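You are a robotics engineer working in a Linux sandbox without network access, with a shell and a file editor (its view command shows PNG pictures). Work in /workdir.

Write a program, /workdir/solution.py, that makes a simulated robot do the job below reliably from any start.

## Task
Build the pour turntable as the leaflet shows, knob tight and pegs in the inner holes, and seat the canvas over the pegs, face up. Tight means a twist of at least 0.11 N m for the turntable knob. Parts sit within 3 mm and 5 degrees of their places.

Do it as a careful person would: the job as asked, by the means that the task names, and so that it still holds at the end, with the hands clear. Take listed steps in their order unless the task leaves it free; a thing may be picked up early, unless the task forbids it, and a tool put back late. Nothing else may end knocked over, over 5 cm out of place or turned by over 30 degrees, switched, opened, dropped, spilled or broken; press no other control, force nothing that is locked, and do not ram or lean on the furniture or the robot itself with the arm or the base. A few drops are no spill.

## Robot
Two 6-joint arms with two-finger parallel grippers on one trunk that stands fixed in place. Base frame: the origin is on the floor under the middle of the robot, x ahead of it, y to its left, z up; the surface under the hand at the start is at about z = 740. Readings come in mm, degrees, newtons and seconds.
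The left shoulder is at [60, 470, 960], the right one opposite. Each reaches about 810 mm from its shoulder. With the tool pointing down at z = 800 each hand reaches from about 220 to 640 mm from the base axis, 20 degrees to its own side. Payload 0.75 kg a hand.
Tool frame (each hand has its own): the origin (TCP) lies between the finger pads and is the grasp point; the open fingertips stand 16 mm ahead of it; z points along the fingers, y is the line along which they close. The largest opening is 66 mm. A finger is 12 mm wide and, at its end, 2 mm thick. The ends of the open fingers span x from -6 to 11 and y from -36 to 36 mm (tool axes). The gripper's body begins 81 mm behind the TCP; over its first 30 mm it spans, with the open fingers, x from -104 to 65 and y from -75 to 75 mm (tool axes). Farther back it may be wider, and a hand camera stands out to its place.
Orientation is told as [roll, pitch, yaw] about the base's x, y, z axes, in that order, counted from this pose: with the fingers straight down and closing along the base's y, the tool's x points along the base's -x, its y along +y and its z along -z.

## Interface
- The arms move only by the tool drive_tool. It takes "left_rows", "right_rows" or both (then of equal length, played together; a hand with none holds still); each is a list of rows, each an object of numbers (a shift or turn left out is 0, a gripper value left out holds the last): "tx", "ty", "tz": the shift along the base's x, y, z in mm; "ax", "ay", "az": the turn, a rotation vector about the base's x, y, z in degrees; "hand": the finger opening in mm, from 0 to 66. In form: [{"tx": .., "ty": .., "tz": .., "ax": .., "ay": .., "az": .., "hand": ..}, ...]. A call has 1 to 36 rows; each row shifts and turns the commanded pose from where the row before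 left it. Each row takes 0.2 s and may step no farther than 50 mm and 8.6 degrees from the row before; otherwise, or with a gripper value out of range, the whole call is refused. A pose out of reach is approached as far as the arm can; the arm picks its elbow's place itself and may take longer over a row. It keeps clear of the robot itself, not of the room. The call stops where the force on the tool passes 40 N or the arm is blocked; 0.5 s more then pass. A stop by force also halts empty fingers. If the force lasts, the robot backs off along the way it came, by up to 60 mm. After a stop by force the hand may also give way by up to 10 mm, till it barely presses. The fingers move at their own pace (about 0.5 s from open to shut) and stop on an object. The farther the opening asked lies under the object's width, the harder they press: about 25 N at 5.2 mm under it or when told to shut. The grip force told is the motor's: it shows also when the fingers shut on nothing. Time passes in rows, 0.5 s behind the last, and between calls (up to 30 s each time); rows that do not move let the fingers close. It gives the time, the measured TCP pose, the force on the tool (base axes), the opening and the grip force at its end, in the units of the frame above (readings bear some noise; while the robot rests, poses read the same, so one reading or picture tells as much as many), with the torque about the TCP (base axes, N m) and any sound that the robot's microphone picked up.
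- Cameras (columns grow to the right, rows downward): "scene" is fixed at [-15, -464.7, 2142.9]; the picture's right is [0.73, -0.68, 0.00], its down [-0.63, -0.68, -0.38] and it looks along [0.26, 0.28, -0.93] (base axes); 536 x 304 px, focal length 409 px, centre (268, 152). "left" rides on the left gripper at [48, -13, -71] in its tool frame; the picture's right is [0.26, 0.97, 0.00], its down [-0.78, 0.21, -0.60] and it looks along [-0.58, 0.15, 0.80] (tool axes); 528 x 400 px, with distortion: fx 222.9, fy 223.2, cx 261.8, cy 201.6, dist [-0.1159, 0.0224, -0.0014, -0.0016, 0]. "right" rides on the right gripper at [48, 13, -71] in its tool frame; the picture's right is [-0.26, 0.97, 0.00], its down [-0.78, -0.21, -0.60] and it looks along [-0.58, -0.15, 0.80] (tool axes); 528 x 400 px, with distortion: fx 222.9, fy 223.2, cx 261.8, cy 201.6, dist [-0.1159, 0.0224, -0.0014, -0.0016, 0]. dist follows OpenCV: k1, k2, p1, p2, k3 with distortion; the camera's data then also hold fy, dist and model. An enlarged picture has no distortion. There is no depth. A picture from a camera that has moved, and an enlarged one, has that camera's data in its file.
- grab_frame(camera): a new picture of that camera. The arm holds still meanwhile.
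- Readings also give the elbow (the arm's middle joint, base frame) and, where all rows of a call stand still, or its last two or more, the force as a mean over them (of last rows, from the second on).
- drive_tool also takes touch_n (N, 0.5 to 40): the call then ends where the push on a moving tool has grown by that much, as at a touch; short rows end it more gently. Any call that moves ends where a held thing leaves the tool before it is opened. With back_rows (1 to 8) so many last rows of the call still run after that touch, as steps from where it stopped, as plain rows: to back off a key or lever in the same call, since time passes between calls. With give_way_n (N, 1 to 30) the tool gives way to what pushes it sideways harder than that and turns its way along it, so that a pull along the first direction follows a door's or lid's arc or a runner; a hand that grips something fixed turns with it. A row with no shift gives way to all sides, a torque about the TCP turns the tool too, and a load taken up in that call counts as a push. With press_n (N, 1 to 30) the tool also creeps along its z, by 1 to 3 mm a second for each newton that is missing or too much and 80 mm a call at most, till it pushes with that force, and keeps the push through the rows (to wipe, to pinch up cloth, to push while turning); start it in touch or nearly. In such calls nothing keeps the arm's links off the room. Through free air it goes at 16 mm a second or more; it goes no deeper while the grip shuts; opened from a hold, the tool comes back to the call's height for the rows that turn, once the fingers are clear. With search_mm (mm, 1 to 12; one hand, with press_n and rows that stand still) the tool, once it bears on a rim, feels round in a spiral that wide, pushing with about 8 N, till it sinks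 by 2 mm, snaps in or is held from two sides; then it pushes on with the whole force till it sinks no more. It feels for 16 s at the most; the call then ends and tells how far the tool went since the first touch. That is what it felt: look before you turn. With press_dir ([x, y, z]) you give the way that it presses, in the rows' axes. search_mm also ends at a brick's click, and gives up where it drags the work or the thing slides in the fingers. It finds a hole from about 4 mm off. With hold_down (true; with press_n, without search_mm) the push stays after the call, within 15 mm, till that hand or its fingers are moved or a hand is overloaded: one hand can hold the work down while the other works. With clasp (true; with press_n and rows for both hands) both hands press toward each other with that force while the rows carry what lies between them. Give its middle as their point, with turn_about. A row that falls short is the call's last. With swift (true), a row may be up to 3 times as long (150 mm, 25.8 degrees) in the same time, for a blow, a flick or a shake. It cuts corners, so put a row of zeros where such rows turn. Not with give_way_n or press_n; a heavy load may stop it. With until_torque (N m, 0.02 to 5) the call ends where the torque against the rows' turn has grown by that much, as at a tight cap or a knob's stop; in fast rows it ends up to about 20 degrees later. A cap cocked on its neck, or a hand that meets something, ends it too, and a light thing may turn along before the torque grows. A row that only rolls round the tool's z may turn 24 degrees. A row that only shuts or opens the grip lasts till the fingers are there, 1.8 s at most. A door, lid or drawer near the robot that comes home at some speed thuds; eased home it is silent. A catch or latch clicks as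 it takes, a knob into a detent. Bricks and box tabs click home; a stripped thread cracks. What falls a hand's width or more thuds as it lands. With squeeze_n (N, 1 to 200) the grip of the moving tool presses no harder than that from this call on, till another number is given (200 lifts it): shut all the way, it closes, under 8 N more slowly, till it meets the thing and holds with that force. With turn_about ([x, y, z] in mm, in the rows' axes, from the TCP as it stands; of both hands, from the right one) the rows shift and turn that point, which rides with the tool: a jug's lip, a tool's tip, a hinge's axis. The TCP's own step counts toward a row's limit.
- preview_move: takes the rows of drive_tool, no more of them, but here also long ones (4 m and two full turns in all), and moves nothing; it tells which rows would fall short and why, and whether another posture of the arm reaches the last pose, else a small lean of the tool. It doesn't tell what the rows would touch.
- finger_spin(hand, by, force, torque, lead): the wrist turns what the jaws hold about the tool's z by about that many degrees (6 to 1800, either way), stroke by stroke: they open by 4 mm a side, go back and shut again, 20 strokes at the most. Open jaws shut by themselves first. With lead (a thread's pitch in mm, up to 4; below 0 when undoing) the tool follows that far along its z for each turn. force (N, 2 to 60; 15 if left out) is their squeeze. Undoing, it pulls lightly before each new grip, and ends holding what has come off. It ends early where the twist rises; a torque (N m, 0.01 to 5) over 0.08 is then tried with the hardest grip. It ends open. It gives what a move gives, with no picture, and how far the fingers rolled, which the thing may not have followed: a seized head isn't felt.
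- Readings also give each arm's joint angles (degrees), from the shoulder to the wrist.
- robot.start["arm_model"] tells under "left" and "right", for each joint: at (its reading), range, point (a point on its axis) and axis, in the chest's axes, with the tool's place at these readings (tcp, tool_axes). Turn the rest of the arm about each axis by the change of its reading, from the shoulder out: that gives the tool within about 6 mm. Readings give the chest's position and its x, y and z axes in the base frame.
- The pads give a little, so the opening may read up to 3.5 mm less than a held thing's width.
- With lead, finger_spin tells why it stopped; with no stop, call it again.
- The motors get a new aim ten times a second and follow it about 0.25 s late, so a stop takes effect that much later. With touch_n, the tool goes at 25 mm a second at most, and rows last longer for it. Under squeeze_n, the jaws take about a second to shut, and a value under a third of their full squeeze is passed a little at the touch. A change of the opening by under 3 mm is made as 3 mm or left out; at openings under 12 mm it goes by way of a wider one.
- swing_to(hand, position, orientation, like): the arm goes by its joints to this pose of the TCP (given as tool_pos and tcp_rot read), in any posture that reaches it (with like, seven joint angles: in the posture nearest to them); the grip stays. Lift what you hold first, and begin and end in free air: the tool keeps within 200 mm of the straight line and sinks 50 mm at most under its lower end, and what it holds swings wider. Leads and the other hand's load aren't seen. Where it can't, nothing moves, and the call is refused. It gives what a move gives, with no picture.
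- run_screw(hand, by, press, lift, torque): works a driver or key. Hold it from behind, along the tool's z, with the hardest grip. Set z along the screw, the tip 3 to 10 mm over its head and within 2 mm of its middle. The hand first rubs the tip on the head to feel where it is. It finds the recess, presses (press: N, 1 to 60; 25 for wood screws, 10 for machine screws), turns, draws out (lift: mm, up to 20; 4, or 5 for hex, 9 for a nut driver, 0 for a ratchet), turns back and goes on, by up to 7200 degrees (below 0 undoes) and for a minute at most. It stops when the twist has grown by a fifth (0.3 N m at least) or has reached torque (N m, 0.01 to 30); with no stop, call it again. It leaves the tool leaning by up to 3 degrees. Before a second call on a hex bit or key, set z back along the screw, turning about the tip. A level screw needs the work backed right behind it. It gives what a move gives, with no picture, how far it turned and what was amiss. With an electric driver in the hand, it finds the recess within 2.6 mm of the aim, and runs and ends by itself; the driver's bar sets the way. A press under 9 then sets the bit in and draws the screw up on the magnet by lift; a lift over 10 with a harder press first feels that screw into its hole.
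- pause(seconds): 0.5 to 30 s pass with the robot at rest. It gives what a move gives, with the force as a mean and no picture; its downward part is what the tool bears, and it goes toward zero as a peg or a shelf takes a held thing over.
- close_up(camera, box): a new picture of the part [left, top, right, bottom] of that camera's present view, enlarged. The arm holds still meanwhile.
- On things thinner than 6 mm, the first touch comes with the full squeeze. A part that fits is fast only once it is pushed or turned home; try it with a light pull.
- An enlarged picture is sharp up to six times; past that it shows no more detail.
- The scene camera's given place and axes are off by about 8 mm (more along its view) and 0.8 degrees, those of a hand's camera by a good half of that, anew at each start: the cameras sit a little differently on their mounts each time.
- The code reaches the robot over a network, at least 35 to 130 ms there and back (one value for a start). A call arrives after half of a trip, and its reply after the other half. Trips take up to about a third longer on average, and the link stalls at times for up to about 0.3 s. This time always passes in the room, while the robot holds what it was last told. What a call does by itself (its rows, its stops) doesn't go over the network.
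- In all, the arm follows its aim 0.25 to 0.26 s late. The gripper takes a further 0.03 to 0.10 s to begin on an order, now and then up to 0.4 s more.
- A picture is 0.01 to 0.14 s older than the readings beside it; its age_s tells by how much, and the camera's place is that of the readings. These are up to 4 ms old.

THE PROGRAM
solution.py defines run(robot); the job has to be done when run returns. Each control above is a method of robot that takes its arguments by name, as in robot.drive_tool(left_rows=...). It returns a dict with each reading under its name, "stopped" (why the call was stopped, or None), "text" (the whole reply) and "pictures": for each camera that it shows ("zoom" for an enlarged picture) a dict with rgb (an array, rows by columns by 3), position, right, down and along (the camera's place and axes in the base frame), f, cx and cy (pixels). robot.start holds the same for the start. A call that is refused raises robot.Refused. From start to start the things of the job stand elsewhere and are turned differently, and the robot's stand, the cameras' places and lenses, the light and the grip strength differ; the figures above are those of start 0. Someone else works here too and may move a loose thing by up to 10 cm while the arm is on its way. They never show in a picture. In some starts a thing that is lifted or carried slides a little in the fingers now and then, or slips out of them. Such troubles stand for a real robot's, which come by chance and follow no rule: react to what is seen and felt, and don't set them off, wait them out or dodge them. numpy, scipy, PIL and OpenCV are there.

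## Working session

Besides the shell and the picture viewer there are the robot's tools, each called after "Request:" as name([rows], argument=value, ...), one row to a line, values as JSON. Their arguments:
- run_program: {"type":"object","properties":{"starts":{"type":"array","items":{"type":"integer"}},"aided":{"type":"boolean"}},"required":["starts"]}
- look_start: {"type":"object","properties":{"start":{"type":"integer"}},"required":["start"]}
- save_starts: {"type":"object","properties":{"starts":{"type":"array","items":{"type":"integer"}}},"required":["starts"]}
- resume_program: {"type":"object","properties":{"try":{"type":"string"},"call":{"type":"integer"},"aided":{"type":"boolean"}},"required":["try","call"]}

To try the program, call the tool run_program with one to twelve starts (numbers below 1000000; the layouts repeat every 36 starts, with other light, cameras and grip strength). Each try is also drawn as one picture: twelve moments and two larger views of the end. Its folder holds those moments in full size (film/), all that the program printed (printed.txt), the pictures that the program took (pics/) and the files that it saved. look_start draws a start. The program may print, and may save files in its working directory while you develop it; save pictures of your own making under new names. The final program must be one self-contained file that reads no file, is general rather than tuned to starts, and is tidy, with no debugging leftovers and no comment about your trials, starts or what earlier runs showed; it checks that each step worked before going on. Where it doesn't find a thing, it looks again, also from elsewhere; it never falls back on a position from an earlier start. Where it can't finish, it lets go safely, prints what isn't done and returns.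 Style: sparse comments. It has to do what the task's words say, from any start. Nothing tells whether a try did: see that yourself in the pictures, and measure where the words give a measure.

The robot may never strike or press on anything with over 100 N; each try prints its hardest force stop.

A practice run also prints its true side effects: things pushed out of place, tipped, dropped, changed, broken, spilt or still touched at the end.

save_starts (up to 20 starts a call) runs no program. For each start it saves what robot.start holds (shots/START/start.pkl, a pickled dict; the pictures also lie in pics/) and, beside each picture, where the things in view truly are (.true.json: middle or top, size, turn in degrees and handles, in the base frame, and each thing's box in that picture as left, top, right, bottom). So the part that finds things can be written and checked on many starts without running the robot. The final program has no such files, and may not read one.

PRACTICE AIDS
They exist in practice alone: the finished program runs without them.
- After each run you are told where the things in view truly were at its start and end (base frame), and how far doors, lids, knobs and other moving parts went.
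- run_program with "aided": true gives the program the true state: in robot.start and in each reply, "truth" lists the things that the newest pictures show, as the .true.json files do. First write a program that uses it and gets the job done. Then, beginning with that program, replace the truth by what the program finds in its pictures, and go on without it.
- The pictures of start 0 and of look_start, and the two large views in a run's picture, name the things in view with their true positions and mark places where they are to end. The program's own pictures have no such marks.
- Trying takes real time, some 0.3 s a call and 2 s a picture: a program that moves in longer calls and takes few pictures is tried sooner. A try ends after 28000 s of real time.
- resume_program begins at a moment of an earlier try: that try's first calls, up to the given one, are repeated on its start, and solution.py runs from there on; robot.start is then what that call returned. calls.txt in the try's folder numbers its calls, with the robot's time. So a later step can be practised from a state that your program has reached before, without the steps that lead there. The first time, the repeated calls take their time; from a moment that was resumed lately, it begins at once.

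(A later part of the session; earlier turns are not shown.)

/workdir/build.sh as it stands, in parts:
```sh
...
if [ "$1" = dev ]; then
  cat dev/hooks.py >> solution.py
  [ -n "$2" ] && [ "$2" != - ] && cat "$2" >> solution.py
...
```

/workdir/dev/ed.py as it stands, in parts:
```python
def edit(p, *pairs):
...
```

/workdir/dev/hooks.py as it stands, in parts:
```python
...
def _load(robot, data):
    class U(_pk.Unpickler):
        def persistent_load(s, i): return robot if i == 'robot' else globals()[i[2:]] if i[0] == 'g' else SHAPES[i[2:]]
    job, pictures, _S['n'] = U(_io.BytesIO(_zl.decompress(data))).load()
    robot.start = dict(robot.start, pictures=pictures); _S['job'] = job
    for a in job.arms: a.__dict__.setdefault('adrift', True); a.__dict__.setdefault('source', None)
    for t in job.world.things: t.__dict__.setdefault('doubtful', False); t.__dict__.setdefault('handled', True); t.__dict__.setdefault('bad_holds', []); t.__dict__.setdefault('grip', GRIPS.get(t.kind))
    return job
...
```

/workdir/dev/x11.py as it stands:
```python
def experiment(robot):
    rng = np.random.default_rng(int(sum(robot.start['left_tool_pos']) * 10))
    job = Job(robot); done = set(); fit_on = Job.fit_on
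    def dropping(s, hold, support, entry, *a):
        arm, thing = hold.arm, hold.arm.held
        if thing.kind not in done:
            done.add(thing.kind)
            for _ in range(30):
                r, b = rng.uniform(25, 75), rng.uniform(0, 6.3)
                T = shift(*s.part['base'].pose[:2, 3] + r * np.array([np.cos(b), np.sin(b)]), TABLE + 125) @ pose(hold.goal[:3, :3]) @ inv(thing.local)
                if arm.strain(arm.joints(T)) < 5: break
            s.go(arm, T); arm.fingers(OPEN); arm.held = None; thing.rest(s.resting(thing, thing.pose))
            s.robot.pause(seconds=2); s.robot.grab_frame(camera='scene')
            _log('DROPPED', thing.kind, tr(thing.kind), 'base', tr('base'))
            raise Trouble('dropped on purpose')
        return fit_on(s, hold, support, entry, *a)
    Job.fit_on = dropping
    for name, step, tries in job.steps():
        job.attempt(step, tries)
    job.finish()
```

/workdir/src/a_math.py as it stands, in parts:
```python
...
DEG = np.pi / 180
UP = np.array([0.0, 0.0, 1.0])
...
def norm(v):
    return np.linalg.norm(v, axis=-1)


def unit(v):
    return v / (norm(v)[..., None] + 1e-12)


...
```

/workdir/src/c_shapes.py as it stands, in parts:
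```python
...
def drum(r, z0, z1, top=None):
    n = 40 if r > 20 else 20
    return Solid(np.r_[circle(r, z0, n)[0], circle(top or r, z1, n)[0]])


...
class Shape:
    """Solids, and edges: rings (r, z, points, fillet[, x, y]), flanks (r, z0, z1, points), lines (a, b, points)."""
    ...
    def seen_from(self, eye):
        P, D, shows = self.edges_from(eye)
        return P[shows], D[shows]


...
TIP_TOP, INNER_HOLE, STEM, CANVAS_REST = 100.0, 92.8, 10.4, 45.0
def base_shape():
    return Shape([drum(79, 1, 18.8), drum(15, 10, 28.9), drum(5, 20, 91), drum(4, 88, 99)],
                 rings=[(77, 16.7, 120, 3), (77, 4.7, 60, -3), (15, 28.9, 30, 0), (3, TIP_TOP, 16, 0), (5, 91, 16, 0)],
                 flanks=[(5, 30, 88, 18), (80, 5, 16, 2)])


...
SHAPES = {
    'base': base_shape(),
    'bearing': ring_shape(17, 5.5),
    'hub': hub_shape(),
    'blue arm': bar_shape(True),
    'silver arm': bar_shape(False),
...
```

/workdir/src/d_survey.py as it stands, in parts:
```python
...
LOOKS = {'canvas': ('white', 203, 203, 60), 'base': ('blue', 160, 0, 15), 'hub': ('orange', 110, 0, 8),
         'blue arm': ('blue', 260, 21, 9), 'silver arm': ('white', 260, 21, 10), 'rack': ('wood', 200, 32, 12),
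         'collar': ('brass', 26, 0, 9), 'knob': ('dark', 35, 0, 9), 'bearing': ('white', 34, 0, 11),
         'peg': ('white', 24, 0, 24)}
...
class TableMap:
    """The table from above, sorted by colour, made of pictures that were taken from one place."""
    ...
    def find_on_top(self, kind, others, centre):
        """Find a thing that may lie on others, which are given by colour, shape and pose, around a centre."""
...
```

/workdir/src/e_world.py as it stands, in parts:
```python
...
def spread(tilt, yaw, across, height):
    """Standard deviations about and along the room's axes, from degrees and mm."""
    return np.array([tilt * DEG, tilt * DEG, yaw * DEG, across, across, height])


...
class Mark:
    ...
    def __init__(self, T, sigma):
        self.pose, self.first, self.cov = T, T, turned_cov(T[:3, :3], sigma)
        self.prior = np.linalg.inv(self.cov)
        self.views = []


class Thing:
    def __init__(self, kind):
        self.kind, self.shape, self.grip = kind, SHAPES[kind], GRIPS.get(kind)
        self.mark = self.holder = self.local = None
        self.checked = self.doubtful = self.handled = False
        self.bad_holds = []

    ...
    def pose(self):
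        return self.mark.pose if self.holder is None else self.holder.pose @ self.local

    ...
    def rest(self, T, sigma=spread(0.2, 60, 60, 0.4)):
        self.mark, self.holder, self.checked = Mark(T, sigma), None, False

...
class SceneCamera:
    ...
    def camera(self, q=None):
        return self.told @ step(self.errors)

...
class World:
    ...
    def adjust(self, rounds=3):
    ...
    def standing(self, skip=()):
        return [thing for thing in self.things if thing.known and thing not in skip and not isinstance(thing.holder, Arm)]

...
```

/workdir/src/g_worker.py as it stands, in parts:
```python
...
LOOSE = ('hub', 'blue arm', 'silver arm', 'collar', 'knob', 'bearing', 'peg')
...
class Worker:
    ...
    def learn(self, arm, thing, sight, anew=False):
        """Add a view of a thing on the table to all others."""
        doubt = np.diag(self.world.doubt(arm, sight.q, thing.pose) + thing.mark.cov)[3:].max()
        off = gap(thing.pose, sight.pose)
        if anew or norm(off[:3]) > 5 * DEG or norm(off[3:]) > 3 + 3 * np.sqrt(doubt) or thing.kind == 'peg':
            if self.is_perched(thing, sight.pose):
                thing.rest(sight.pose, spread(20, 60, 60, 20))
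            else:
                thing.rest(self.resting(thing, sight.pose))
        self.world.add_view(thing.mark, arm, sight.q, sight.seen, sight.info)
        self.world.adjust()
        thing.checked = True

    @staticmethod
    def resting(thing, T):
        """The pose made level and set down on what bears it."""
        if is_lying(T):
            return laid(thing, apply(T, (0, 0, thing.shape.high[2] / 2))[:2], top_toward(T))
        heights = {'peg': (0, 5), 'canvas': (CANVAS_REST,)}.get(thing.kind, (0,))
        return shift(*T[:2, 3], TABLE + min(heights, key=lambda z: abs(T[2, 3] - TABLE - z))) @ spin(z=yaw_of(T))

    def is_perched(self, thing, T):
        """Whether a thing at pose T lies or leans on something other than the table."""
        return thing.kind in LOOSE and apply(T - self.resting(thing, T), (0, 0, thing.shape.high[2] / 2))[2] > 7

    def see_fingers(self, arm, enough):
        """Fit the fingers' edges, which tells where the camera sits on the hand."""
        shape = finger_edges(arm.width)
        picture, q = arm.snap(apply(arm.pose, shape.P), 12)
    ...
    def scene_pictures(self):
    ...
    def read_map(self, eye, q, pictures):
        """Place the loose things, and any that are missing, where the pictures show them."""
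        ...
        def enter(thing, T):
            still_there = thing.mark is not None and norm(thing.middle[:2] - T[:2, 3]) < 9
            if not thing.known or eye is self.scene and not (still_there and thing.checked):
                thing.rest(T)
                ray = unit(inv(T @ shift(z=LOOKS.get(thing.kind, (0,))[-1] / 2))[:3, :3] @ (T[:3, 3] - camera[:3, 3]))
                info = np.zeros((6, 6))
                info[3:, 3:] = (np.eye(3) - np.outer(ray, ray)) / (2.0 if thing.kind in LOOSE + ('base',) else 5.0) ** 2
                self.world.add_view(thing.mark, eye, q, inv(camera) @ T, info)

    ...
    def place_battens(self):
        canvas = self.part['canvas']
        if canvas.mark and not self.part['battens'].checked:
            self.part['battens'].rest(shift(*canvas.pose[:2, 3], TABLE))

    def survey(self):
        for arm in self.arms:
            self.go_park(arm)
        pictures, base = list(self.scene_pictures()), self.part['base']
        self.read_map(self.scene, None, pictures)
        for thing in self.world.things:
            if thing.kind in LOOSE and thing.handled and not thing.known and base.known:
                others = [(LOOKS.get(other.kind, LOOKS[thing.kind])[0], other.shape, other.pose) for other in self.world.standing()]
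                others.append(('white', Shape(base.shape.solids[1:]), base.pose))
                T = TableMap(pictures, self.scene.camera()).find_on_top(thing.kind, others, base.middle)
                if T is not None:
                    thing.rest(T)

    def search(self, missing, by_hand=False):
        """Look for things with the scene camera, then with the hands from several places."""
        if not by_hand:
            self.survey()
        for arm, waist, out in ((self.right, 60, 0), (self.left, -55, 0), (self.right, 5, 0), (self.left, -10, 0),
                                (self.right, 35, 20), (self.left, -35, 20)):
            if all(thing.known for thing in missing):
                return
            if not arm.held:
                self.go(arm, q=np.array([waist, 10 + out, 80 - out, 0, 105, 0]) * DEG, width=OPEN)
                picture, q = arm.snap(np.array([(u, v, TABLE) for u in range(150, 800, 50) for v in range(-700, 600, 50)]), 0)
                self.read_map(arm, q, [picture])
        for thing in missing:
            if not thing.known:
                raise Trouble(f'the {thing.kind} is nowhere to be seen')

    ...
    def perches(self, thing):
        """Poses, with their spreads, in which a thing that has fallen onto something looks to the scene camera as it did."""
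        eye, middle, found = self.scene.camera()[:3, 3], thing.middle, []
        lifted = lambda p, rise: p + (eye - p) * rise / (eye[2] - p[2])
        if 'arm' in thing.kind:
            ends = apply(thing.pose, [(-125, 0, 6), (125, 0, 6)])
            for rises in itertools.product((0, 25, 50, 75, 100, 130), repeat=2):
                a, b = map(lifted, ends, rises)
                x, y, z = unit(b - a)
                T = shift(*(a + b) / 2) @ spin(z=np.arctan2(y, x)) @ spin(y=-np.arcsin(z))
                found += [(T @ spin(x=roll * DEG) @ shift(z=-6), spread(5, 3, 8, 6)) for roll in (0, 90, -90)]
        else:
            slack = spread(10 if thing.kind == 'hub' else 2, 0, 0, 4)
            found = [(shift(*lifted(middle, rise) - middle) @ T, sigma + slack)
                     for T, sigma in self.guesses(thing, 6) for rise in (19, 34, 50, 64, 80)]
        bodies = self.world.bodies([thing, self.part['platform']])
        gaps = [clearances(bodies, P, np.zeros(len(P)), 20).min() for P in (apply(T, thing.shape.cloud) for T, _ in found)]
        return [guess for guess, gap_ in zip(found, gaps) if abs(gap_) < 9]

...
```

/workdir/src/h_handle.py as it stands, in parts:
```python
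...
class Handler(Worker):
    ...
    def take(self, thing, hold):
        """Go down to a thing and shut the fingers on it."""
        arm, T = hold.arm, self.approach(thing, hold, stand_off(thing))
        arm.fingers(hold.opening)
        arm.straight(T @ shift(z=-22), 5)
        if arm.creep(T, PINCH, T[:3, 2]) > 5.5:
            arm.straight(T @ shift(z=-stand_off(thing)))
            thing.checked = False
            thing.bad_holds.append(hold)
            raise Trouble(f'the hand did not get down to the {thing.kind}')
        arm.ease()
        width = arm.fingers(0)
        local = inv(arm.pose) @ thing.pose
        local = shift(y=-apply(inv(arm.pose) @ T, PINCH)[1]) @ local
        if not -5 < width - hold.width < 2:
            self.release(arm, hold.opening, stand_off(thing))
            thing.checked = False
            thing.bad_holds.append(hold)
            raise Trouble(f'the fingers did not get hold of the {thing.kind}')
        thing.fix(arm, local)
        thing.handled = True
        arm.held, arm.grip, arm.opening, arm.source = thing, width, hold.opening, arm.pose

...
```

```bash
cd /workdir && for s in 42 73 82; do echo == $s; grep -A14 DROPPED runs/047_start$s/log.txt | cut -c1-170; done; echo; grep -A8 DROPPED runs/047_start85/log.txt | grep -v "plan\|creep\|TROUBLE dropped\|take w" | cut -c1-170
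```

```text
== 42
 125  DROPPED bearing [([457.0, -74.0, 769.0], -87.0, 4)] base [([463.0, -105.0, 790.0], -74.0, 0)]
 125  inspect bearing
 127   swing right
 128   see r bearing share 0.63 n 34 d 153 off 1.1 FAILED
 129   see r bearing share 0.86 n 74 d 147 off 9.8 err [-3.8 -0.3 -0.7] tilt 3.0/4
 129   learn bearing [449.7 -61.1 740.2] err [ -7.3  12.9 -22.8] tilt 0.0/4
 129  plan bearing none
 129  plan bearing none
 129  move_aside bearing
 129   plan bearing none
 129   TROUBLE the bearing cannot be reached
 129  inspect bearing
 131   swing right
 137   read_map base[458, -105] bear? hub[548, -254] blue[355, -183] silv[509, -464] coll[645, -304] knob[453, -328] canv[511, 210] rack[330, 208] leaf[732, -86] peg[341,
 139   read_map base[458, -105] bear? hub[548, -254] blue[355, -183] silv[509, -464] coll[645, -304] knob[453, -328] canv[511, 210] rack[330, 208] leaf[732, -86] peg[341,
== 73
  91  DROPPED bearing [([374.0, -7.0, 769.0], 49.0, 176)] base [([387.0, -37.0, 790.0], 125.0, 0)]
  91  inspect bearing
  93   swing right
  94   see r bearing share 0.49 n 69 d 159 off 16.4 FAILED
  95   see r bearing share 0.80 n 133 d 157 off 26.5 err [-8.   0.6  0.6] tilt 4.0/176
  95   learn bearing [383.4 -13.6 740.1] err [  9.4  -6.6 -22.9] tilt 0.1/176
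  95  plan bearing none
  95  plan bearing none
  95  move_aside bearing
  95   plan bearing none
  95   TROUBLE the bearing cannot be reached
  95  inspect bearing
  97   swing right
 103   read_map base[381, -36] bear? hub[381, -196] blue[260, -272] silv[298, -348] coll[524, -185] knob[551, -274] canv[409, 260] rack[230, 260] leaf[632, 10] peg[251, -
 105   see r bearing share 0.15 n 26 d 167 off 10.4 FAILED
== 82
 134  DROPPED bearing [([377.0, -105.0, 767.0], -92.0, 4)] base [([445.0, -94.0, 790.0], 5.0, 0)]
 134  inspect bearing
 136   swing right
 137   see r bearing share 0.44 n 122 d 162 off 18.4 FAILED
 138   see r bearing share 0.89 n 131 d 150 off 6.8 err [0.  1.1 0.6] tilt 3.1/4
 138   learn bearing [384.5 -95.6 740.1] err [  7.5   9.4 -20.9] tilt 0.1/4
 139   see r peg share 0.74 n 36 d 180 off 4.3 err [-0.3  1.1  1. ] tilt 0.3/0
 139   learn peg [342.9 -62.3 740.1] err [-0.1  1.7  0.1] tilt 0.0/0
 139  plan bearing none
 139  plan bearing none
 139  move_aside bearing
 139   plan bearing none
 139   TROUBLE the bearing cannot be reached
 139  inspect bearing
 141   swing right

 119  DROPPED bearing [([395.0, -57.0, 772.0], 165.0, 166)] base [([420.0, -68.0, 790.0], -57.0, 0)]
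 119  inspect bearing
 121   swing right
 122   see r bearing share 0.32 n 57 d 156 off 3.9 FAILED
 123   see r bearing share 0.77 n 132 d 151 off 24.0 err [-0.1 -0.3  0. ] tilt 13.9/166
 123   learn bearing [396.2 -58.  766.2] err [-0.1 -0.3  0. ] tilt 13.9/166
 125  see r bearing share 0.87 n 108 d 142 off 0.7 err [-0.   0.5 -0.3] tilt 15.9/166
 125  learn bearing [396.4 -57.4 765.9] err [-0.   0.5 -0.3] tilt 15.9/166
--
 215  DROPPED hub [([453.0, 71.0, 756.0], -118.0, 0)] base [([420.0, -68.0, 790.0], -57.0, 0)]
 215  inspect hub
 217   swing right
 218   see r hub share 0.27 n 151 d 206 off 13.2 FAILED
 219   see r hub share 0.33 n 185 d 130 off 19.4 FAILED
 221   see r hub share 0.26 n 155 d 210 off 13.8 FAILED
 222   see r hub share 0.34 n 187 d 189 off 13.0 FAILED
 228   read_map base[421, -69] hub[453, 70] blue[253, -249] silv[352, -359] coll[265, -34] knob[427, -261] canv[467, 260] rack[286, 262] leaf[710, -66] peg[415, 396] peg[
 230   see r hub share 0.88 n 228 d 209 off 0.5 err [ 0.6 -1.1  0.1] yaw -0.3 tilt 0.2/0
--
 329  DROPPED blue arm [([334.0, -4.0, 746.0], -139.0, 0)] base [([420.0, -68.0, 790.0], -57.0, 0)]
 329  inspect blue arm
 331   swing right
 332   see r blue arm share 0.36 n 191 d 205 off 11.8 FAILED
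 333   see r blue arm share 0.47 n 190 d 205 off 11.0 FAILED
 335   see r blue arm share 0.37 n 185 d 208 off 13.6 FAILED
 336   see r blue arm share 0.44 n 156 d 213 off 11.9 FAILED
 341   read_map base[422, -67] blue[335, -4] silv[352, -359] coll[265, -32] knob[427, -263] canv[467, 259] rack[284, 260] leaf[709, -67] peg[415, 394] peg[337, 59] peg[32
 343   see r blue arm share 0.87 n 291 d 210 off 1.4 err [ 0.1 -1.4 -0.5] yaw 0.1 tilt 0.3/0
--
 420  DROPPED silver arm [([365.0, -8.0, 797.0], -76.0, 23)] base [([420.0, -68.0, 790.0], -57.0, 0)]
 420  inspect silver arm
 422   swing right
 423   see r silver arm share 0.52 n 63 d 198 off 5.4 FAILED
 424   see r silver arm share 0.83 n 247 d 168 off 19.0 err [ 0.1 -1.5  1.1] yaw -0.7 tilt 23.4/23
 424   learn silver arm [365.8 -11.8 792.6] err [ 0.1 -1.5  1.1] yaw -0.7 tilt 23.4/23
 426  see r silver arm share 0.85 n 207 d 162 off 1.4 err [-0.3 -2.  -0.1] yaw -0.5 tilt 23.3/23
 426  learn silver arm [365.4 -12.2 791.4] err [-0.3 -2.  -0.1] yaw -0.5 tilt 23.3/23
--
 498  DROPPED collar [([310.0, -59.0, 746.0], 62.0, 0)] base [([420.0, -68.0, 790.0], -57.0, 0)]
 498  inspect collar
 500   swing right
 501   see r collar share 0.38 n 61 d 220 off 33.5 FAILED
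 502   see r collar share 0.46 n 33 d 195 off 29.0 FAILED
 504   see r collar share 0.23 n 24 d 211 off 28.9 FAILED
 505   see r collar share 0.41 n 77 d 182 off 32.2 FAILED
 510   read_map base[420, -71] coll[309, -60] knob[427, -263] canv[467, 259] rack[284, 260] leaf[708, -67] peg[415, 392] peg[286, 17] peg[329, 235] peg[339, 469]
 513   see r collar share 0.93 n 133 d 165 off 2.0 err [-0.5  0.3  0.4] tilt 0.3/0
--
 588  DROPPED knob [([599.0, -101.0, 757.0], 28.0, 90)] base [([420.0, -68.0, 790.0], -57.0, 0)]
 588  inspect knob
 590   swing right
 591   see r knob no fit FAILED
 592   see r knob share 0.49 n 72 d 182 off 12.5 FAILED
 594   see r knob no fit FAILED
 595   see r knob share 0.56 n 61 d 178 off 14.5 FAILED
 600   read_map base[419, -68] knob[605, -98] canv[467, 259] rack[286, 260] leaf[708, -67] peg[415, 394] peg[289, 20] peg[329, 237] peg[339, 469]
 602   see r knob share 0.82 n 112 d 159 off 0.5 err [-1.4 -2.5  1. ] tilt 89.8/90
```

```bash
cd /workdir && grep -A70 "DROPPED knob" runs/047_start85/log.txt | sed -n 9,70p | grep -v "read_map\|swing" | cut -c1-150 | uniq -c; grep -A30 DROPPED runs/047_start42/log.txt | sed -n 16,22p | cut -c1-60
```

```text
      1  602   see r knob share 0.82 n 112 d 159 off 0.5 err [-1.4 -2.5  1. ] tilt 89.8/90
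      1  602   learn knob [ 607.7 -105.5  757.1] err [-0.6 -2.3  0.1] tilt 89.9/90
     11  602  plan knob none
      1  602  move_aside knob
      1  602   plan knob none
      1  602   push knob 12.3 [642.9 -86.5 757.1]
      1  604    see r knob share 0.92 n 112 d 164 off 2.3 err [-2.3 -3.1  1.5] tilt 89.9/90
      1  604    learn knob [ 607.5 -105.8  757.2] err [-0.8 -2.6  0.2] tilt 89.9/90
      1  623    creep -> -0.4 n 18 entry: lat 0.5 0.6 0.3 ang 0.2 F0 5.5 after: maxlat 0.8 maxFxy 7.9 maxF 0.0 end F 5.8 6.3 5.7
      1  626  inspect knob
      1  629   see r knob share 0.84 n 112 d 157 off 0.2 err [-2.8 -2.5  0.8] tilt 87.9/88
      1  629   learn knob [634.2 -92.8 757.2] err [-2.1 -2.6  0.3] tilt 89.6/88
     11  629  plan knob none
      1  629  move_aside knob
      1  629   plan knob none
      1  629   push knob 27.6 [655.3 -58.8 757.2]
      1  631    see r knob share 0.80 n 116 d 173 off 0.2 err [-2.9 -5.3  0.7] tilt 92.0/88
      1  631    learn knob [612.9 -89.9 757. ] err [-15.9 -11.5   0. ] tilt 90.1/88
      1  635  inspect knob
      1  639   see r knob share 0.59 n 114 d 150 off 24.0 FAILED
      1  641   see r knob share 0.57 n 114 d 150 off 23.6 FAILED
      1  648   see r knob share 0.82 n 114 d 160 off 0.5 err [-2.  -3.7  0.6] tilt 91.6/88
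      1  648   learn knob [628.4 -80.7 757.1] err [-1.3 -2.9  0.1] tilt 90.3/88
     11  648  plan knob none
      1  648  move_aside knob
      1  648   plan knob none
      1  648   push knob 27.6 [649.9 -47.  757.1]
      1  650    see r knob share 0.87 n 115 d 173 off 2.8 err [-2.8 -5.1  0.8] tilt 91.5/88
      1  650    learn knob [627.9 -82.2 757.1] err [-1.9 -4.4  0.1] tilt 90.3/88
      1  669    creep -> 0.3 n 18 entry: lat 0.1 0.6 1.1 ang 0.3 F0 6.4 after: maxlat 1.1 maxFxy 5.9 maxF 0.0 end F 6.6 6.6 7.0
 142   swing left
 143   read_map base[458, -105] bear? hub[548, -254] blue[35
 146   read_map base[458, -105] bear? hub[548, -254] blue[35
 149   read_map base[458, -105] bear? hub[548, -254] blue[35
 152   read_map base[458, -105] bear? hub[548, -254] blue[35
 155   read_map base[458, -105] bear? hub[548, -254] blue[35
 155   TROUBLE the bearing is nowhere to be seen
```

```bash
cd /workdir && cat > /tmp/e.py <<'E'
exec(open('/workdir/dev/ed.py').read())
s = open('src/g_worker.py').read()
a, b = s.index("        pictures, base = list(self.scene_pictures())"), s.index("    def search(self")
s = s[:a] + "        self.read_map(self.scene, None, list(self.scene_pictures()))\n\n" + s[b:]
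open('src/g_worker.py', 'w').write(s)
edit('src/g_worker.py',
'''        self.world.adjust()
        self.place_battens()

''', '''        self.world.adjust()
        self.place_battens()
        for thing in self.world.things:
            if thing.kind in LOOSE and thing.handled and not thing.known and self.part['base'].known:
                self.find_fallen(thing, TableMap(pictures, camera))

    def find_fallen(self, thing, table):
        """Look on the turntable for a thing that has been in the hands; each lead is followed once."""
        base = self.part['base']
        others = [(LOOKS.get(other.kind, LOOKS[thing.kind])[0], other.shape, other.pose) for other in self.world.standing()]
        spindle = ('white', Shape(base.shape.solids[2:]), base.pose)
        T = table.find_on_top(thing.kind, others + [spindle], base.middle)
        if T is not None and all(norm(T[:2, 3] - lead) > 10 for lead in thing.leads):
            thing.leads.append(T[:2, 3])
            thing.rest(T)
            thing.mark.eye = table.eye

''',
'''                thing.rest(T)
                ray = unit(''', '''                thing.rest(T)
                thing.mark.eye = table.eye
                ray = unit(''',
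'''        if anew or norm(off[:3]) > 5 * DEG or norm(off[3:]) > 3 + 3 * np.sqrt(doubt) or thing.kind == 'peg':
            if self.is_perched(thing, sight.pose):
                thing.rest(sight.pose, spread(20, 60, 60, 20))
            else:
                thing.rest(self.resting(thing, sight.pose))
''', '''        if self.is_perched(thing, sight.pose):
            thing.rest(sight.pose, spread(20, 60, 60, 20))
        elif anew or norm(off[:3]) > 5 * DEG or norm(off[3:]) > 3 + 3 * np.sqrt(doubt) or thing.kind == 'peg':
            thing.rest(self.resting(thing, sight.pose))
''',
'''        """Poses, with their spreads, in which a thing that has fallen onto something looks to the scene camera as it did."""
        eye, middle, found = self.scene.camera()[:3, 3], thing.middle, []''',
'''        """Poses that a thing may have if it has come down on top of something, with their spreads."""
        eye, middle, found = thing.mark.eye, thing.middle, []''',
"for rise in (19, 34, 50, 64, 80)]", "for rise in (22, 36, 50, 64, 80)]")
edit('src/e_world.py', '''        self.views = []
''', '''        self.views = []
        self.eye = T[:3, 3] + 2000 * UP  # if the height is wrong, the thing lies on the line to this point
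''', "self.bad_holds = []", "self.bad_holds, self.leads = [], []")
edit('src/h_handle.py', "        thing.handled = True\n", "        thing.handled, thing.leads = True, []\n")
edit('src/c_shapes.py', "Shape([drum(79, 1, 18.8), drum(15, 10, 28.9),", "Shape([drum(79, 1, 18.8), drum(72, 20.5, 24, 15), drum(15, 10, 28.9),")
edit('dev/hooks.py', "t.__dict__.setdefault('handled', True);", "t.__dict__.setdefault('handled', True); t.__dict__.setdefault('leads', []); t.mark and t.mark.__dict__.setdefault('eye', t.mark.pose[:3, 3] + 2000 * UP);")
E
python3 /tmp/e.py; python3 - <<'E'
exec(open('/workdir/dev/off.py').read())
new = SHAPES['base']; old = Shape([s for k, s in enumerate(new.solids) if k != 1], rings=[(77, 16.7, 120, 3), (77, 4.7, 60, -3), (15, 28.9, 30, 0), (3, TIP_TOP, 16, 0), (5, 91, 16, 0)], flanks=[(5, 30, 88, 18), (80, 5, 16, 2)])
for eye in [(0, 0, 250), (100, 0, 220), (180, 0, 160), (220, 0, 100)]:
    print(eye, len(new.seen_from(np.array(eye, float))[0]), len(old.seen_from(np.array(eye, float))[0]))
E
sed -i 's/for name, step, tries in job.steps():/for name, step, tries in job.steps()[:-1]:/' dev/x11.py; ./build.sh dev dev/x11.py
```

```text
(0, 0, 250) 182 182
(100, 0, 220) 208 208
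(180, 0, 160) 193 193
(220, 0, 100) 188 188
  2520 130019 solution.py<string>:339: RuntimeWarning: divide by zero encountered in scalar divide
```

Request:
run_program(starts=[42,73,111,82,90], aided=true)

```text
start 42: the program ran to its end; ended at 1114 s after 434 calls; force stops 0; side effects: sp hub on the floor; picture: runs/048_start42/film.png
truly, at the start (base frame, mm): turntable base middle [484.0, -90.0, 790.0], turned -80.0 degrees; thrust bearing middle [635.0, -426.0, 746.0], turned -132.0 degrees; turntable hub middle [552.0, -255.0, 756.0], turned 2.0 degrees; blue turntable arm middle [358.0, -185.0, 746.0], turned -92.0 degrees; silver turntable arm middle [512.0, -465.0, 746.0], turned -111.0 degrees; brass collar middle [649.0, -305.0, 746.0], turned 158.0 degrees; canvas peg middle [360.0, 370.0, 762.0], turned -99.0 degrees; canvas peg middle [373.0, 242.0, 762.0], turned 58.0 degrees; canvas peg middle [335.0, 185.0, 767.0], turned -90.0 degrees; canvas peg middle [345.0, 49.0, 762.0], turned -71.0 degrees; class canvas middle [515.0, 210.0, 793.0], turned -90.0 degrees; turntable knob middle [638.0, -137.0, 747.0], turned 104.0 degrees
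truly, at the end (base frame, mm): turntable base middle [436.0, -89.0, 790.0], turned -94.0 degrees; thrust bearing middle [436.0, -89.0, 775.0], turned -82.0 degrees; blue turntable arm middle [388.0, -351.0, 746.0], turned 120.0 degrees; silver turntable arm middle [512.0, -465.0, 746.0], turned -111.0 degrees; brass collar middle [649.0, -305.0, 746.0], turned 158.0 degrees; canvas peg middle [360.0, 370.0, 762.0], turned -99.0 degrees; canvas peg middle [373.0, 242.0, 762.0], turned 58.0 degrees; canvas peg middle [335.0, 185.0, 767.0], turned -90.0 degrees; canvas peg middle [345.0, 49.0, 762.0], turned -71.0 degrees; class canvas middle [515.0, 210.0, 793.0], turned -90.0 degrees; turntable knob middle [478.0, -351.0, 747.0], turned 14.0 degrees
Trying again: dropped on purpose.
Trying again: dropped on purpose.
Trying again: the hub is nowhere to be seen.
Trying again: the hub is nowhere to be seen.
Trying again: the hub is nowhere to be seen.
Trying again: the hub is nowhere to be seen.
Trouble('the hub is nowhere to be seen')

start 73: the program ran to its end; ended at 1288 s after 606 calls; force stops 0; side effects: none; picture: runs/048_start73/film.png
truly, at the start (base frame, mm): turntable base middle [393.0, 32.0, 790.0], turned 105.0 degrees; thrust bearing middle [575.0, -123.0, 746.0], turned -6.0 degrees; turntable hub middle [388.0, -199.0, 756.0], turned 90.0 degrees; blue turntable arm middle [267.0, -273.0, 746.0], turned -92.0 degrees; silver turntable arm middle [305.0, -350.0, 746.0], turned -90.0 degrees; brass collar middle [531.0, -186.0, 746.0], turned 136.0 degrees; canvas peg middle [257.0, 413.0, 762.0], turned 86.0 degrees; canvas peg middle [269.0, 329.0, 762.0], turned 87.0 degrees; canvas peg middle [272.0, 269.0,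 762.0], turned 144.0 degrees; canvas peg middle [257.0, -17.0, 762.0], turned -114.0 degrees; class canvas middle [415.0, 260.0, 793.0], turned -90.0 degrees; turntable knob middle [560.0, -276.0, 747.0], turned -72.0 degrees; turntable leaflet middle [735.0, 19.0, 873.0], turned -83.0 degrees
truly, at the end (base frame, mm): turntable base middle [389.0, -40.0, 790.0], turned 121.0 degrees; turntable hub middle [389.0, -40.0, 797.0], turned 49.0 degrees; blue turntable arm middle [389.0, -40.0, 813.0], turned -41.0 degrees; silver turntable arm middle [389.0, -39.0, 813.0], turned 49.0 degrees; brass collar middle [194.0, -51.0, 746.0], turned -138.0 degrees; canvas peg middle [257.0, 413.0, 762.0], turned 86.0 degrees; canvas peg middle [269.0, 329.0, 762.0], turned 87.0 degrees; canvas peg middle [272.0, 269.0, 762.0], turned 144.0 degrees; canvas peg middle [257.0, -17.0, 762.0], turned -114.0 degrees; class canvas middle [415.0, 260.0, 793.0], turned -90.0 degrees; turntable knob middle [566.0, -289.0, 747.0], turned -75.0 degrees
Trying again: dropped on purpose.
Trying again: dropped on purpose.
Trying again: dropped on purpose.
Trying again: the blue arm cannot be reached.
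Trying again: the blue arm is no longer where it was.
Trying again: the blue arm is no longer where it was.
Trying again: dropped on purpose.
Trying again: the silver arm is no longer where it was.
Trying again: dropped on purpose.
Trying again: the collar cannot be reached.
Trying again: the collar cannot be reached.
Trying again: the collar cannot be reached.
Trying again: the collar cannot be reached.
Trouble('the collar cannot be reached')

start 111: the program ran to its end; ended at 1775 s after 1214 calls; force stops 0; side effects: sp peg on the floor; sp arm high is still touched; picture: runs/048_start111/film.png
truly, at the start (base frame, mm): turntable base middle [601.0, -158.0, 790.0], turned -85.0 degrees; thrust bearing middle [634.0, -488.0, 746.0], turned 110.0 degrees; turntable hub middle [517.0, -334.0, 756.0], turned -85.0 degrees; blue turntable arm middle [292.0, -453.0, 746.0], turned -96.0 degrees; silver turntable arm middle [413.0, -213.0, 746.0], turned 82.0 degrees; brass collar middle [658.0, -408.0, 746.0], turned 0.0 degrees; canvas peg middle [323.0, 324.0, 762.0], turned -157.0 degrees; canvas peg middle [335.0, 185.0, 767.0], turned -90.0 degrees; canvas peg middle [364.0, 121.0, 762.0], turned -14.0 degrees; class canvas middle [515.0, 160.0, 793.0], turned -90.0 degrees; turntable knob middle [553.0, -528.0, 747.0], turned 112.0 degrees
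truly, at the end (base frame, mm): turntable base middle [400.0, -131.0, 790.0], turned -149.0 degrees; turntable hub middle [400.0, -131.0, 797.0], turned -79.0 degrees; blue turntable arm middle [400.0, -131.0, 813.0], turned -170.0 degrees; silver turntable arm middle [399.0, -133.0, 863.0], turned 100.0 degrees; canvas peg middle [323.0, 324.0, 762.0], turned -157.0 degrees; canvas peg middle [335.0, 185.0, 767.0], turned -90.0 degrees; canvas peg middle [364.0, 121.0, 762.0], turned -14.0 degrees; class canvas middle [515.0, 160.0, 793.0], turned -90.0 degrees; turntable knob middle [553.0, -528.0, 747.0], turned 112.0 degrees
Trying again: dropped on purpose.
Trying again: dropped on purpose.
Trying again: dropped on purpose.
Trying again: dropped on purpose.
Trying again: the silver arm cannot be reached.
Trying again: the hand did not get down to the silver arm.
Trying again: the silver arm does not go into its place.
Trying again: the silver arm does not go into its place.
Trouble('the silver arm does not go into its place')

start 82: the program ran to its end; ended at 1341 s after 908 calls; force stops 0; side effects: none; picture: runs/048_start82/film.png
truly, at the start (base frame, mm): turntable base middle [515.0, 8.0, 790.0], turned 2.0 degrees; thrust bearing middle [438.0, -472.0, 746.0], turned -159.0 degrees; turntable hub middle [515.0, -292.0, 756.0], turned 109.0 degrees; blue turntable arm middle [296.0, -273.0, 746.0], turned 83.0 degrees; silver turntable arm middle [362.0, -412.0, 746.0], turned -93.0 degrees; brass collar middle [580.0, -540.0, 746.0], turned 19.0 degrees; canvas peg middle [317.0, 392.0, 762.0], turned -20.0 degrees; canvas peg middle [317.0, 264.0, 762.0], turned 93.0 degrees; canvas peg middle [314.0, 163.0, 762.0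], turned -30.0 degrees; canvas peg middle [343.0, -64.0, 762.0], turned -142.0 degrees; class canvas middle [465.0, 210.0, 793.0], turned -90.0 degrees; turntable knob middle [525.0, -416.0, 747.0], turned 97.0 degrees; turntable leaflet middle [723.0, -84.0, 873.0], turned -86.0 degrees
truly, at the end (base frame, mm): turntable base middle [452.0, -81.0, 790.0], turned -4.0 degrees; turntable hub middle [452.0, -80.0, 797.0], turned -164.0 degrees; blue turntable arm middle [452.0, -80.0, 813.0], turned 15.0 degrees; silver turntable arm middle [516.0, 419.0, 746.0], turned 0.0 degrees; brass collar middle [580.0, -540.0, 746.0], turned 19.0 degrees; canvas peg middle [317.0, 392.0, 762.0], turned -20.0 degrees; canvas peg middle [317.0, 264.0, 762.0], turned 93.0 degrees; canvas peg middle [314.0, 163.0, 762.0], turned -30.0 degrees; canvas peg middle [343.0, -64.0, 762.0], turned -142.0 degrees; class canvas middle [465.0, 210.0, 793.0], turned -90.0 degrees; turntable knob middle [525.0, -416.0, 747.0], turned 97.0 degrees
Trying again: dropped on purpose.
Trying again: dropped on purpose.
Trying again: dropped on purpose.
Trying again: dropped on purpose.
Trying again: the silver arm has not gone all the way down.
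Trying again: the left hand cannot reach that far.
Trying again: the fingers did not get hold of the silver arm.
Trying again: the fingers did not get hold of the silver arm.
Trouble('the fingers did not get hold of the silver arm')

start 90: the program ran to its end; ended at 1201 s after 515 calls; force stops 0; side effects: none; picture: runs/048_start90/film.png
truly, at the start (base frame, mm): turntable base middle [590.0, -156.0, 790.0], turned 72.0 degrees; thrust bearing middle [710.0, -467.0, 746.0], turned -107.0 degrees; turntable hub middle [663.0, -590.0, 756.0], turned -50.0 degrees; blue turntable arm middle [619.0, -317.0, 746.0], turned 179.0 degrees; silver turntable arm middle [534.0, -387.0, 746.0], turned 3.0 degrees; brass collar middle [463.0, -544.0, 746.0], turned -133.0 degrees; canvas peg middle [406.0, 355.0, 762.0], turned -167.0 degrees; canvas peg middle [385.0, 185.0, 767.0], turned -90.0 degrees; canvas peg middle [434.0, 97.0, 762.0], turned 93.0 degrees; canvas peg middle [451.0, -12.0, 762.0], turned 86.0 degrees; class canvas middle [565.0, 160.0, 793.0], turned -90.0 degrees; turntable knob middle [528.0, -470.0, 747.0], turned -100.0 degrees
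truly, at the end (base frame, mm): turntable base middle [415.0, -124.0, 790.0], turned 28.0 degrees; turntable hub middle [415.0, -124.0, 797.0], turned 42.0 degrees; blue turntable arm middle [414.0, -124.0, 813.0], turned -138.0 degrees; silver turntable arm middle [473.0, -168.0, 798.0], turned 131.0 degrees; canvas peg middle [406.0, 355.0, 762.0], turned -167.0 degrees; canvas peg middle [385.0, 185.0, 767.0], turned -90.0 degrees; canvas peg middle [434.0, 97.0, 762.0], turned 93.0 degrees; canvas peg middle [451.0, -12.0, 762.0], turned 86.0 degrees; class canvas middle [565.0, 160.0, 793.0], turned -90.0 degrees; turntable knob middle [528.0, -470.0, 747.0], turned -100.0 degrees; turntable leaflet middle [894.0, -164.0, 873.0], turned -84.0 degrees
Trying again: dropped on purpose.
Trying again: dropped on purpose.
Trying again: dropped on purpose.
Trying again: dropped on purpose.
Trying again: the silver arm cannot be reached.
Trying again: the silver arm is no longer where it was.
Trying again: the silver arm is no longer where it was.
Trying again: the silver arm is no longer where it was.
Trouble('the silver arm is no longer where it was')
```

```bash
cd /workdir; f() { grep -A$3 "DROPPED $2" runs/048_start$1/log.txt | grep -v "read_map\|swing\|plan .* none\|TROUBLE dropped" | cut -c1-165; }; echo 82; f 82 silver 150 | grep -v "creep\|rub " | head -70
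```

```text
82
 428  DROPPED silver arm [([506.0, -191.0, 787.0], -85.0, 19)] base [([451.0, -80.0, 790.0], -5.0, 0)]
 428  inspect silver arm
 431   see r silver arm share 0.17 n 50 d 204 off 10.0 FAILED
 432   see r silver arm share 0.68 n 234 d 122 off 22.6 FAILED
 434   see r silver arm share 0.40 n 133 d 199 off 25.7 FAILED
 435   see r silver arm share 0.69 n 61 d 141 off 6.4 FAILED
 445   see r silver arm share 0.44 n 155 d 215 off 11.9 FAILED
 446   see r silver arm share 0.82 n 266 d 181 off 6.2 err [1.7 2.7 1.1] yaw 0.5 tilt 18.7/19
 446   learn silver arm [ 507.3 -186.4  782.4] err [1.7 2.7 1.1] yaw 0.5 tilt 18.7/19
 447   see r peg share 0.36 n 83 d 192 off 19.2 FAILED
 447  plan silver arm right cost 2.8 lean 37 open 38 q [  16.   44.   83.   43.   58. -105.] -> [453. -78. 807.] q [ 36.  42.  73.  18.  61. -79.]
 450  see r silver arm share 0.82 n 230 d 166 off 2.1 err [0.7 1.1 0.1] yaw 0.6 tilt 18.7/19
 450  learn silver arm [ 506.3 -188.   781.4] err [0.7 1.1 0.1] yaw 0.6 tilt 18.7/19
 463  take width 19.6
 466  see r silver arm share 0.78 n 77 d 131 off 0.5 err [ 0.2  1.5 -0.1] yaw -0.2 tilt 19.8/19 moved [ 0.3 -0.9  0.2  0.3  0.1  0.3]
 468  see r blue arm share 0.73 n 217 d 172 off 1.1 err [ 0.2  0.2 -0.5] yaw -0.4 tilt 0.1/180
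 470  see r silver arm share 0.73 n 75 d 131 off 0.7 FAILED
 471  see r silver arm share 0.78 n 73 d 130 off 1.5 err [ 0.5 -0.2  1.8] yaw -0.2 tilt 1.2/2 moved [-0.8  0.8 -0.2 -0.9  0.1  1.2]
 519  see r silver arm share 0.54 n 74 d 130 off 0.3 FAILED
 520  see r silver arm share 0.82 n 73 d 124 off 4.9 err [ 1.   0.9 -1.2] yaw -0.0 tilt 21.6/22 moved [ -1.2 -22.   -0.4   1.2  -0.7  11.7]
 522  see r blue arm share 0.79 n 141 d 171 off 0.6 err [0.2 1.  0.1] yaw -0.0 tilt 0.3/180
 524  see r silver arm share 0.87 n 75 d 124 off 0.7 err [0.9 0.8 0.2] yaw -0.3 tilt 0.8/2 moved [-0.2 -1.   0.   0.1 -0.1  0.7]
 568  see r silver arm share 0.81 n 225 d 159 off 6.4 err [1.2 1.3 0.8] yaw 0.3 tilt 0.1/0
 568  plan silver arm left cost 4.7 lean 34 open 38 q [-48.  48.  65. -26.  38.  39.] -> [453. -78. 807.] q [-48.  48.  65. -25.  37.  39.]
 584  take width 19.6
 587  see l silver arm share 0.77 n 79 d 126 off 2.6 FAILED
 588  see l silver arm share 0.72 n 72 d 123 off 4.1 err [-1.6  5.2  0.2] yaw -0.7 tilt 1.2/1 moved [ 0.5  0.9 -0.8  3.8  1.1 -1. ]
 590  see l blue arm share 0.77 n 228 d 155 off 1.8 err [ 0.5  2.1 -0.6] yaw 0.1 tilt 1.1/180
 592  see l silver arm share 0.70 n 75 d 123 off 0.3 FAILED
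 593  see l silver arm share 0.73 n 68 d 120 off 2.9 err [-2.5  7.2  1.5] yaw -1.8 tilt 0.7/3 moved [-0.3  0.1 -0.1  2.9 -0.  -0.1]
 663  see l silver arm share 0.42 n 69 d 120 off 1.4 FAILED
 664  see l silver arm share 0.80 n 53 d 119 off 1.1 err [-1.2  4.5  1.7] yaw -1.1 tilt 19.9/17 moved [ 0.9 20.3 -0.4 -4.2  0.  11.9]
 666  see l blue arm share 0.79 n 179 d 184 off 0.2 err [0.4 1.8 0.4] yaw 0.4 tilt 0.8/180
 669  see l silver arm share 0.81 n 58 d 121 off 1.5 err [-0.1  1.6 -0.9] yaw -0.4 tilt 2.0/3 moved [ 0.1 -1.5  0.6 -1.2 -0.2 -0.8]
 682  inspect silver arm
 685   see l silver arm share 0.75 n 276 d 206 off 1.5 err [0.3 1.  0.3] yaw -0.3 tilt 0.5/0
 685   learn silver arm [517.5 375.  740.1] err [0.5 1.  0.1] yaw -0.3 tilt 0.1/0
 685  plan silver arm left cost 0.0 lean 0 open 38 q [-12.  36.  98.  -3.  46. -14.] -> [516. 376. 740.] q [-12.  36.  98.  -3.  46. -13.]
 685  move_aside silver arm
 685   plan silver arm left cost 0.0 lean 0 open 38 q [-12.  36.  98.  -3.  46. -14.] -> [516. 376. 740.] q [-12.  36.  98.  -3.  46. -13.]
 687   see l silver arm share 0.78 n 229 d 153 off 1.0 err [0.1 1.8 0.6] yaw -0.3 tilt 0.8/0
 687   learn silver arm [517.5 375.7 740.1] err [0.5 1.7 0.1] yaw -0.3 tilt 0.2/0
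 699   take width 19.6
 702   see l silver arm share 0.86 n 59 d 118 off 1.1 err [ 0.2  1.3 -1.1] yaw -0.3 tilt 0.6/0 moved [-0.4  1.  -0.2  0.3  0.1 -1. ]
 704   see l silver arm share 0.91 n 58 d 117 off 0.4 err [-0.8  1.7 -1. ] yaw -0.1 tilt 1.2/1 moved [-0.5  0.2 -0.1  0.1  0.   0.4]
 718  inspect silver arm
 721   see l silver arm share 0.78 n 276 d 195 off 6.5 err [-4.7 -2.4  3.8] yaw 0.1 tilt 92.5/0
 721   learn silver arm [513.7 376.4 750. ] err [-4.3 -2.6  4. ] yaw 0.1 tilt 90.3/0
 721  move_aside silver arm
 721   push silver arm 2.5 [513.6 416.4 750. ]
 723    see l silver arm share 0.68 n 112 d 125 off 4.0 err [-4.5  1.3  3.8] yaw 0.2 tilt 90.1/0
 723    learn silver arm [513.2 380.4 750. ] err [-4.7  1.4  4. ] yaw 0.2 tilt 90.0/0
 745  inspect silver arm
 748   see l silver arm share 0.71 n 275 d 213 off 7.2 err [1.1 1.5 0.9] yaw 0.1 tilt 0.8/0
 748   learn silver arm [520.6 412.4 740.1] err [1.6 1.4 0.1] yaw 0.1 tilt 0.1/0
 748  plan silver arm left cost 0.0 lean 0 open 38 q [-7. 36. 99. -3. 46. -9.] -> [516. 420. 740.] q [ -6.  35. 100.  -3.  45.  -8.]
 748  move_aside silver arm
 748   plan silver arm left cost 0.0 lean 0 open 38 q [-7. 36. 99. -3. 46. -9.] -> [516. 420. 740.] q [ -6.  35. 100.  -3.  45.  -8.]
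 750   see l silver arm share 0.80 n 229 d 153 off 1.0 err [0.8 1.  0.6] yaw 0.2 tilt 0.6/0
 750   learn silver arm [520.1 412.  740.1] err [1.1 1.  0.1] yaw 0.2 tilt 0.1/0
 762   take width 19.6
 765   see l silver arm share 0.89 n 59 d 117 off 0.8 err [ 1.7  2.  -0.6] yaw 0.3 tilt 0.9/1 moved [ 0.6 -1.3 -0.2 -0.1 -0.2 -0.7]
 767   see l silver arm share 0.90 n 58 d 117 off 0.1 err [ 1.2  1.5 -0.5] yaw -0.2 tilt 0.6/1 moved [ 0.5 -0.  -0.  -0.1  0.   0. ]
 780  inspect silver arm
 783   see l silver arm share 0.80 n 276 d 196 off 4.8 err [-0.2 -2.7  3.7] yaw 0.2 tilt 92.6/0
 783   learn silver arm [514.1 421.1 750. ] err [ 0.1 -2.9  4. ] yaw 0.3 tilt 90.3/0
 783  plan silver arm left cost 5.8 lean 25 open 22 q [ -7.  32. 110.  12.  14. 157.] -> [560. 420. 747.] q [  12.   46.   95.  -79.   47. -121.]
 783  move_aside silver arm
 783   plan silver arm left cost 5.8 lean 25 open 22 q [ -7.  32. 110.  12.  14. 157.] -> [560. 420. 747.] q [  12.   46.   95.  -79.   47. -121.]
 785   see l silver arm share 0.78 n 242 d 150 off 21.2 err [-0.3 18.3  3.8] yaw 0.3 tilt 90.5/0
```

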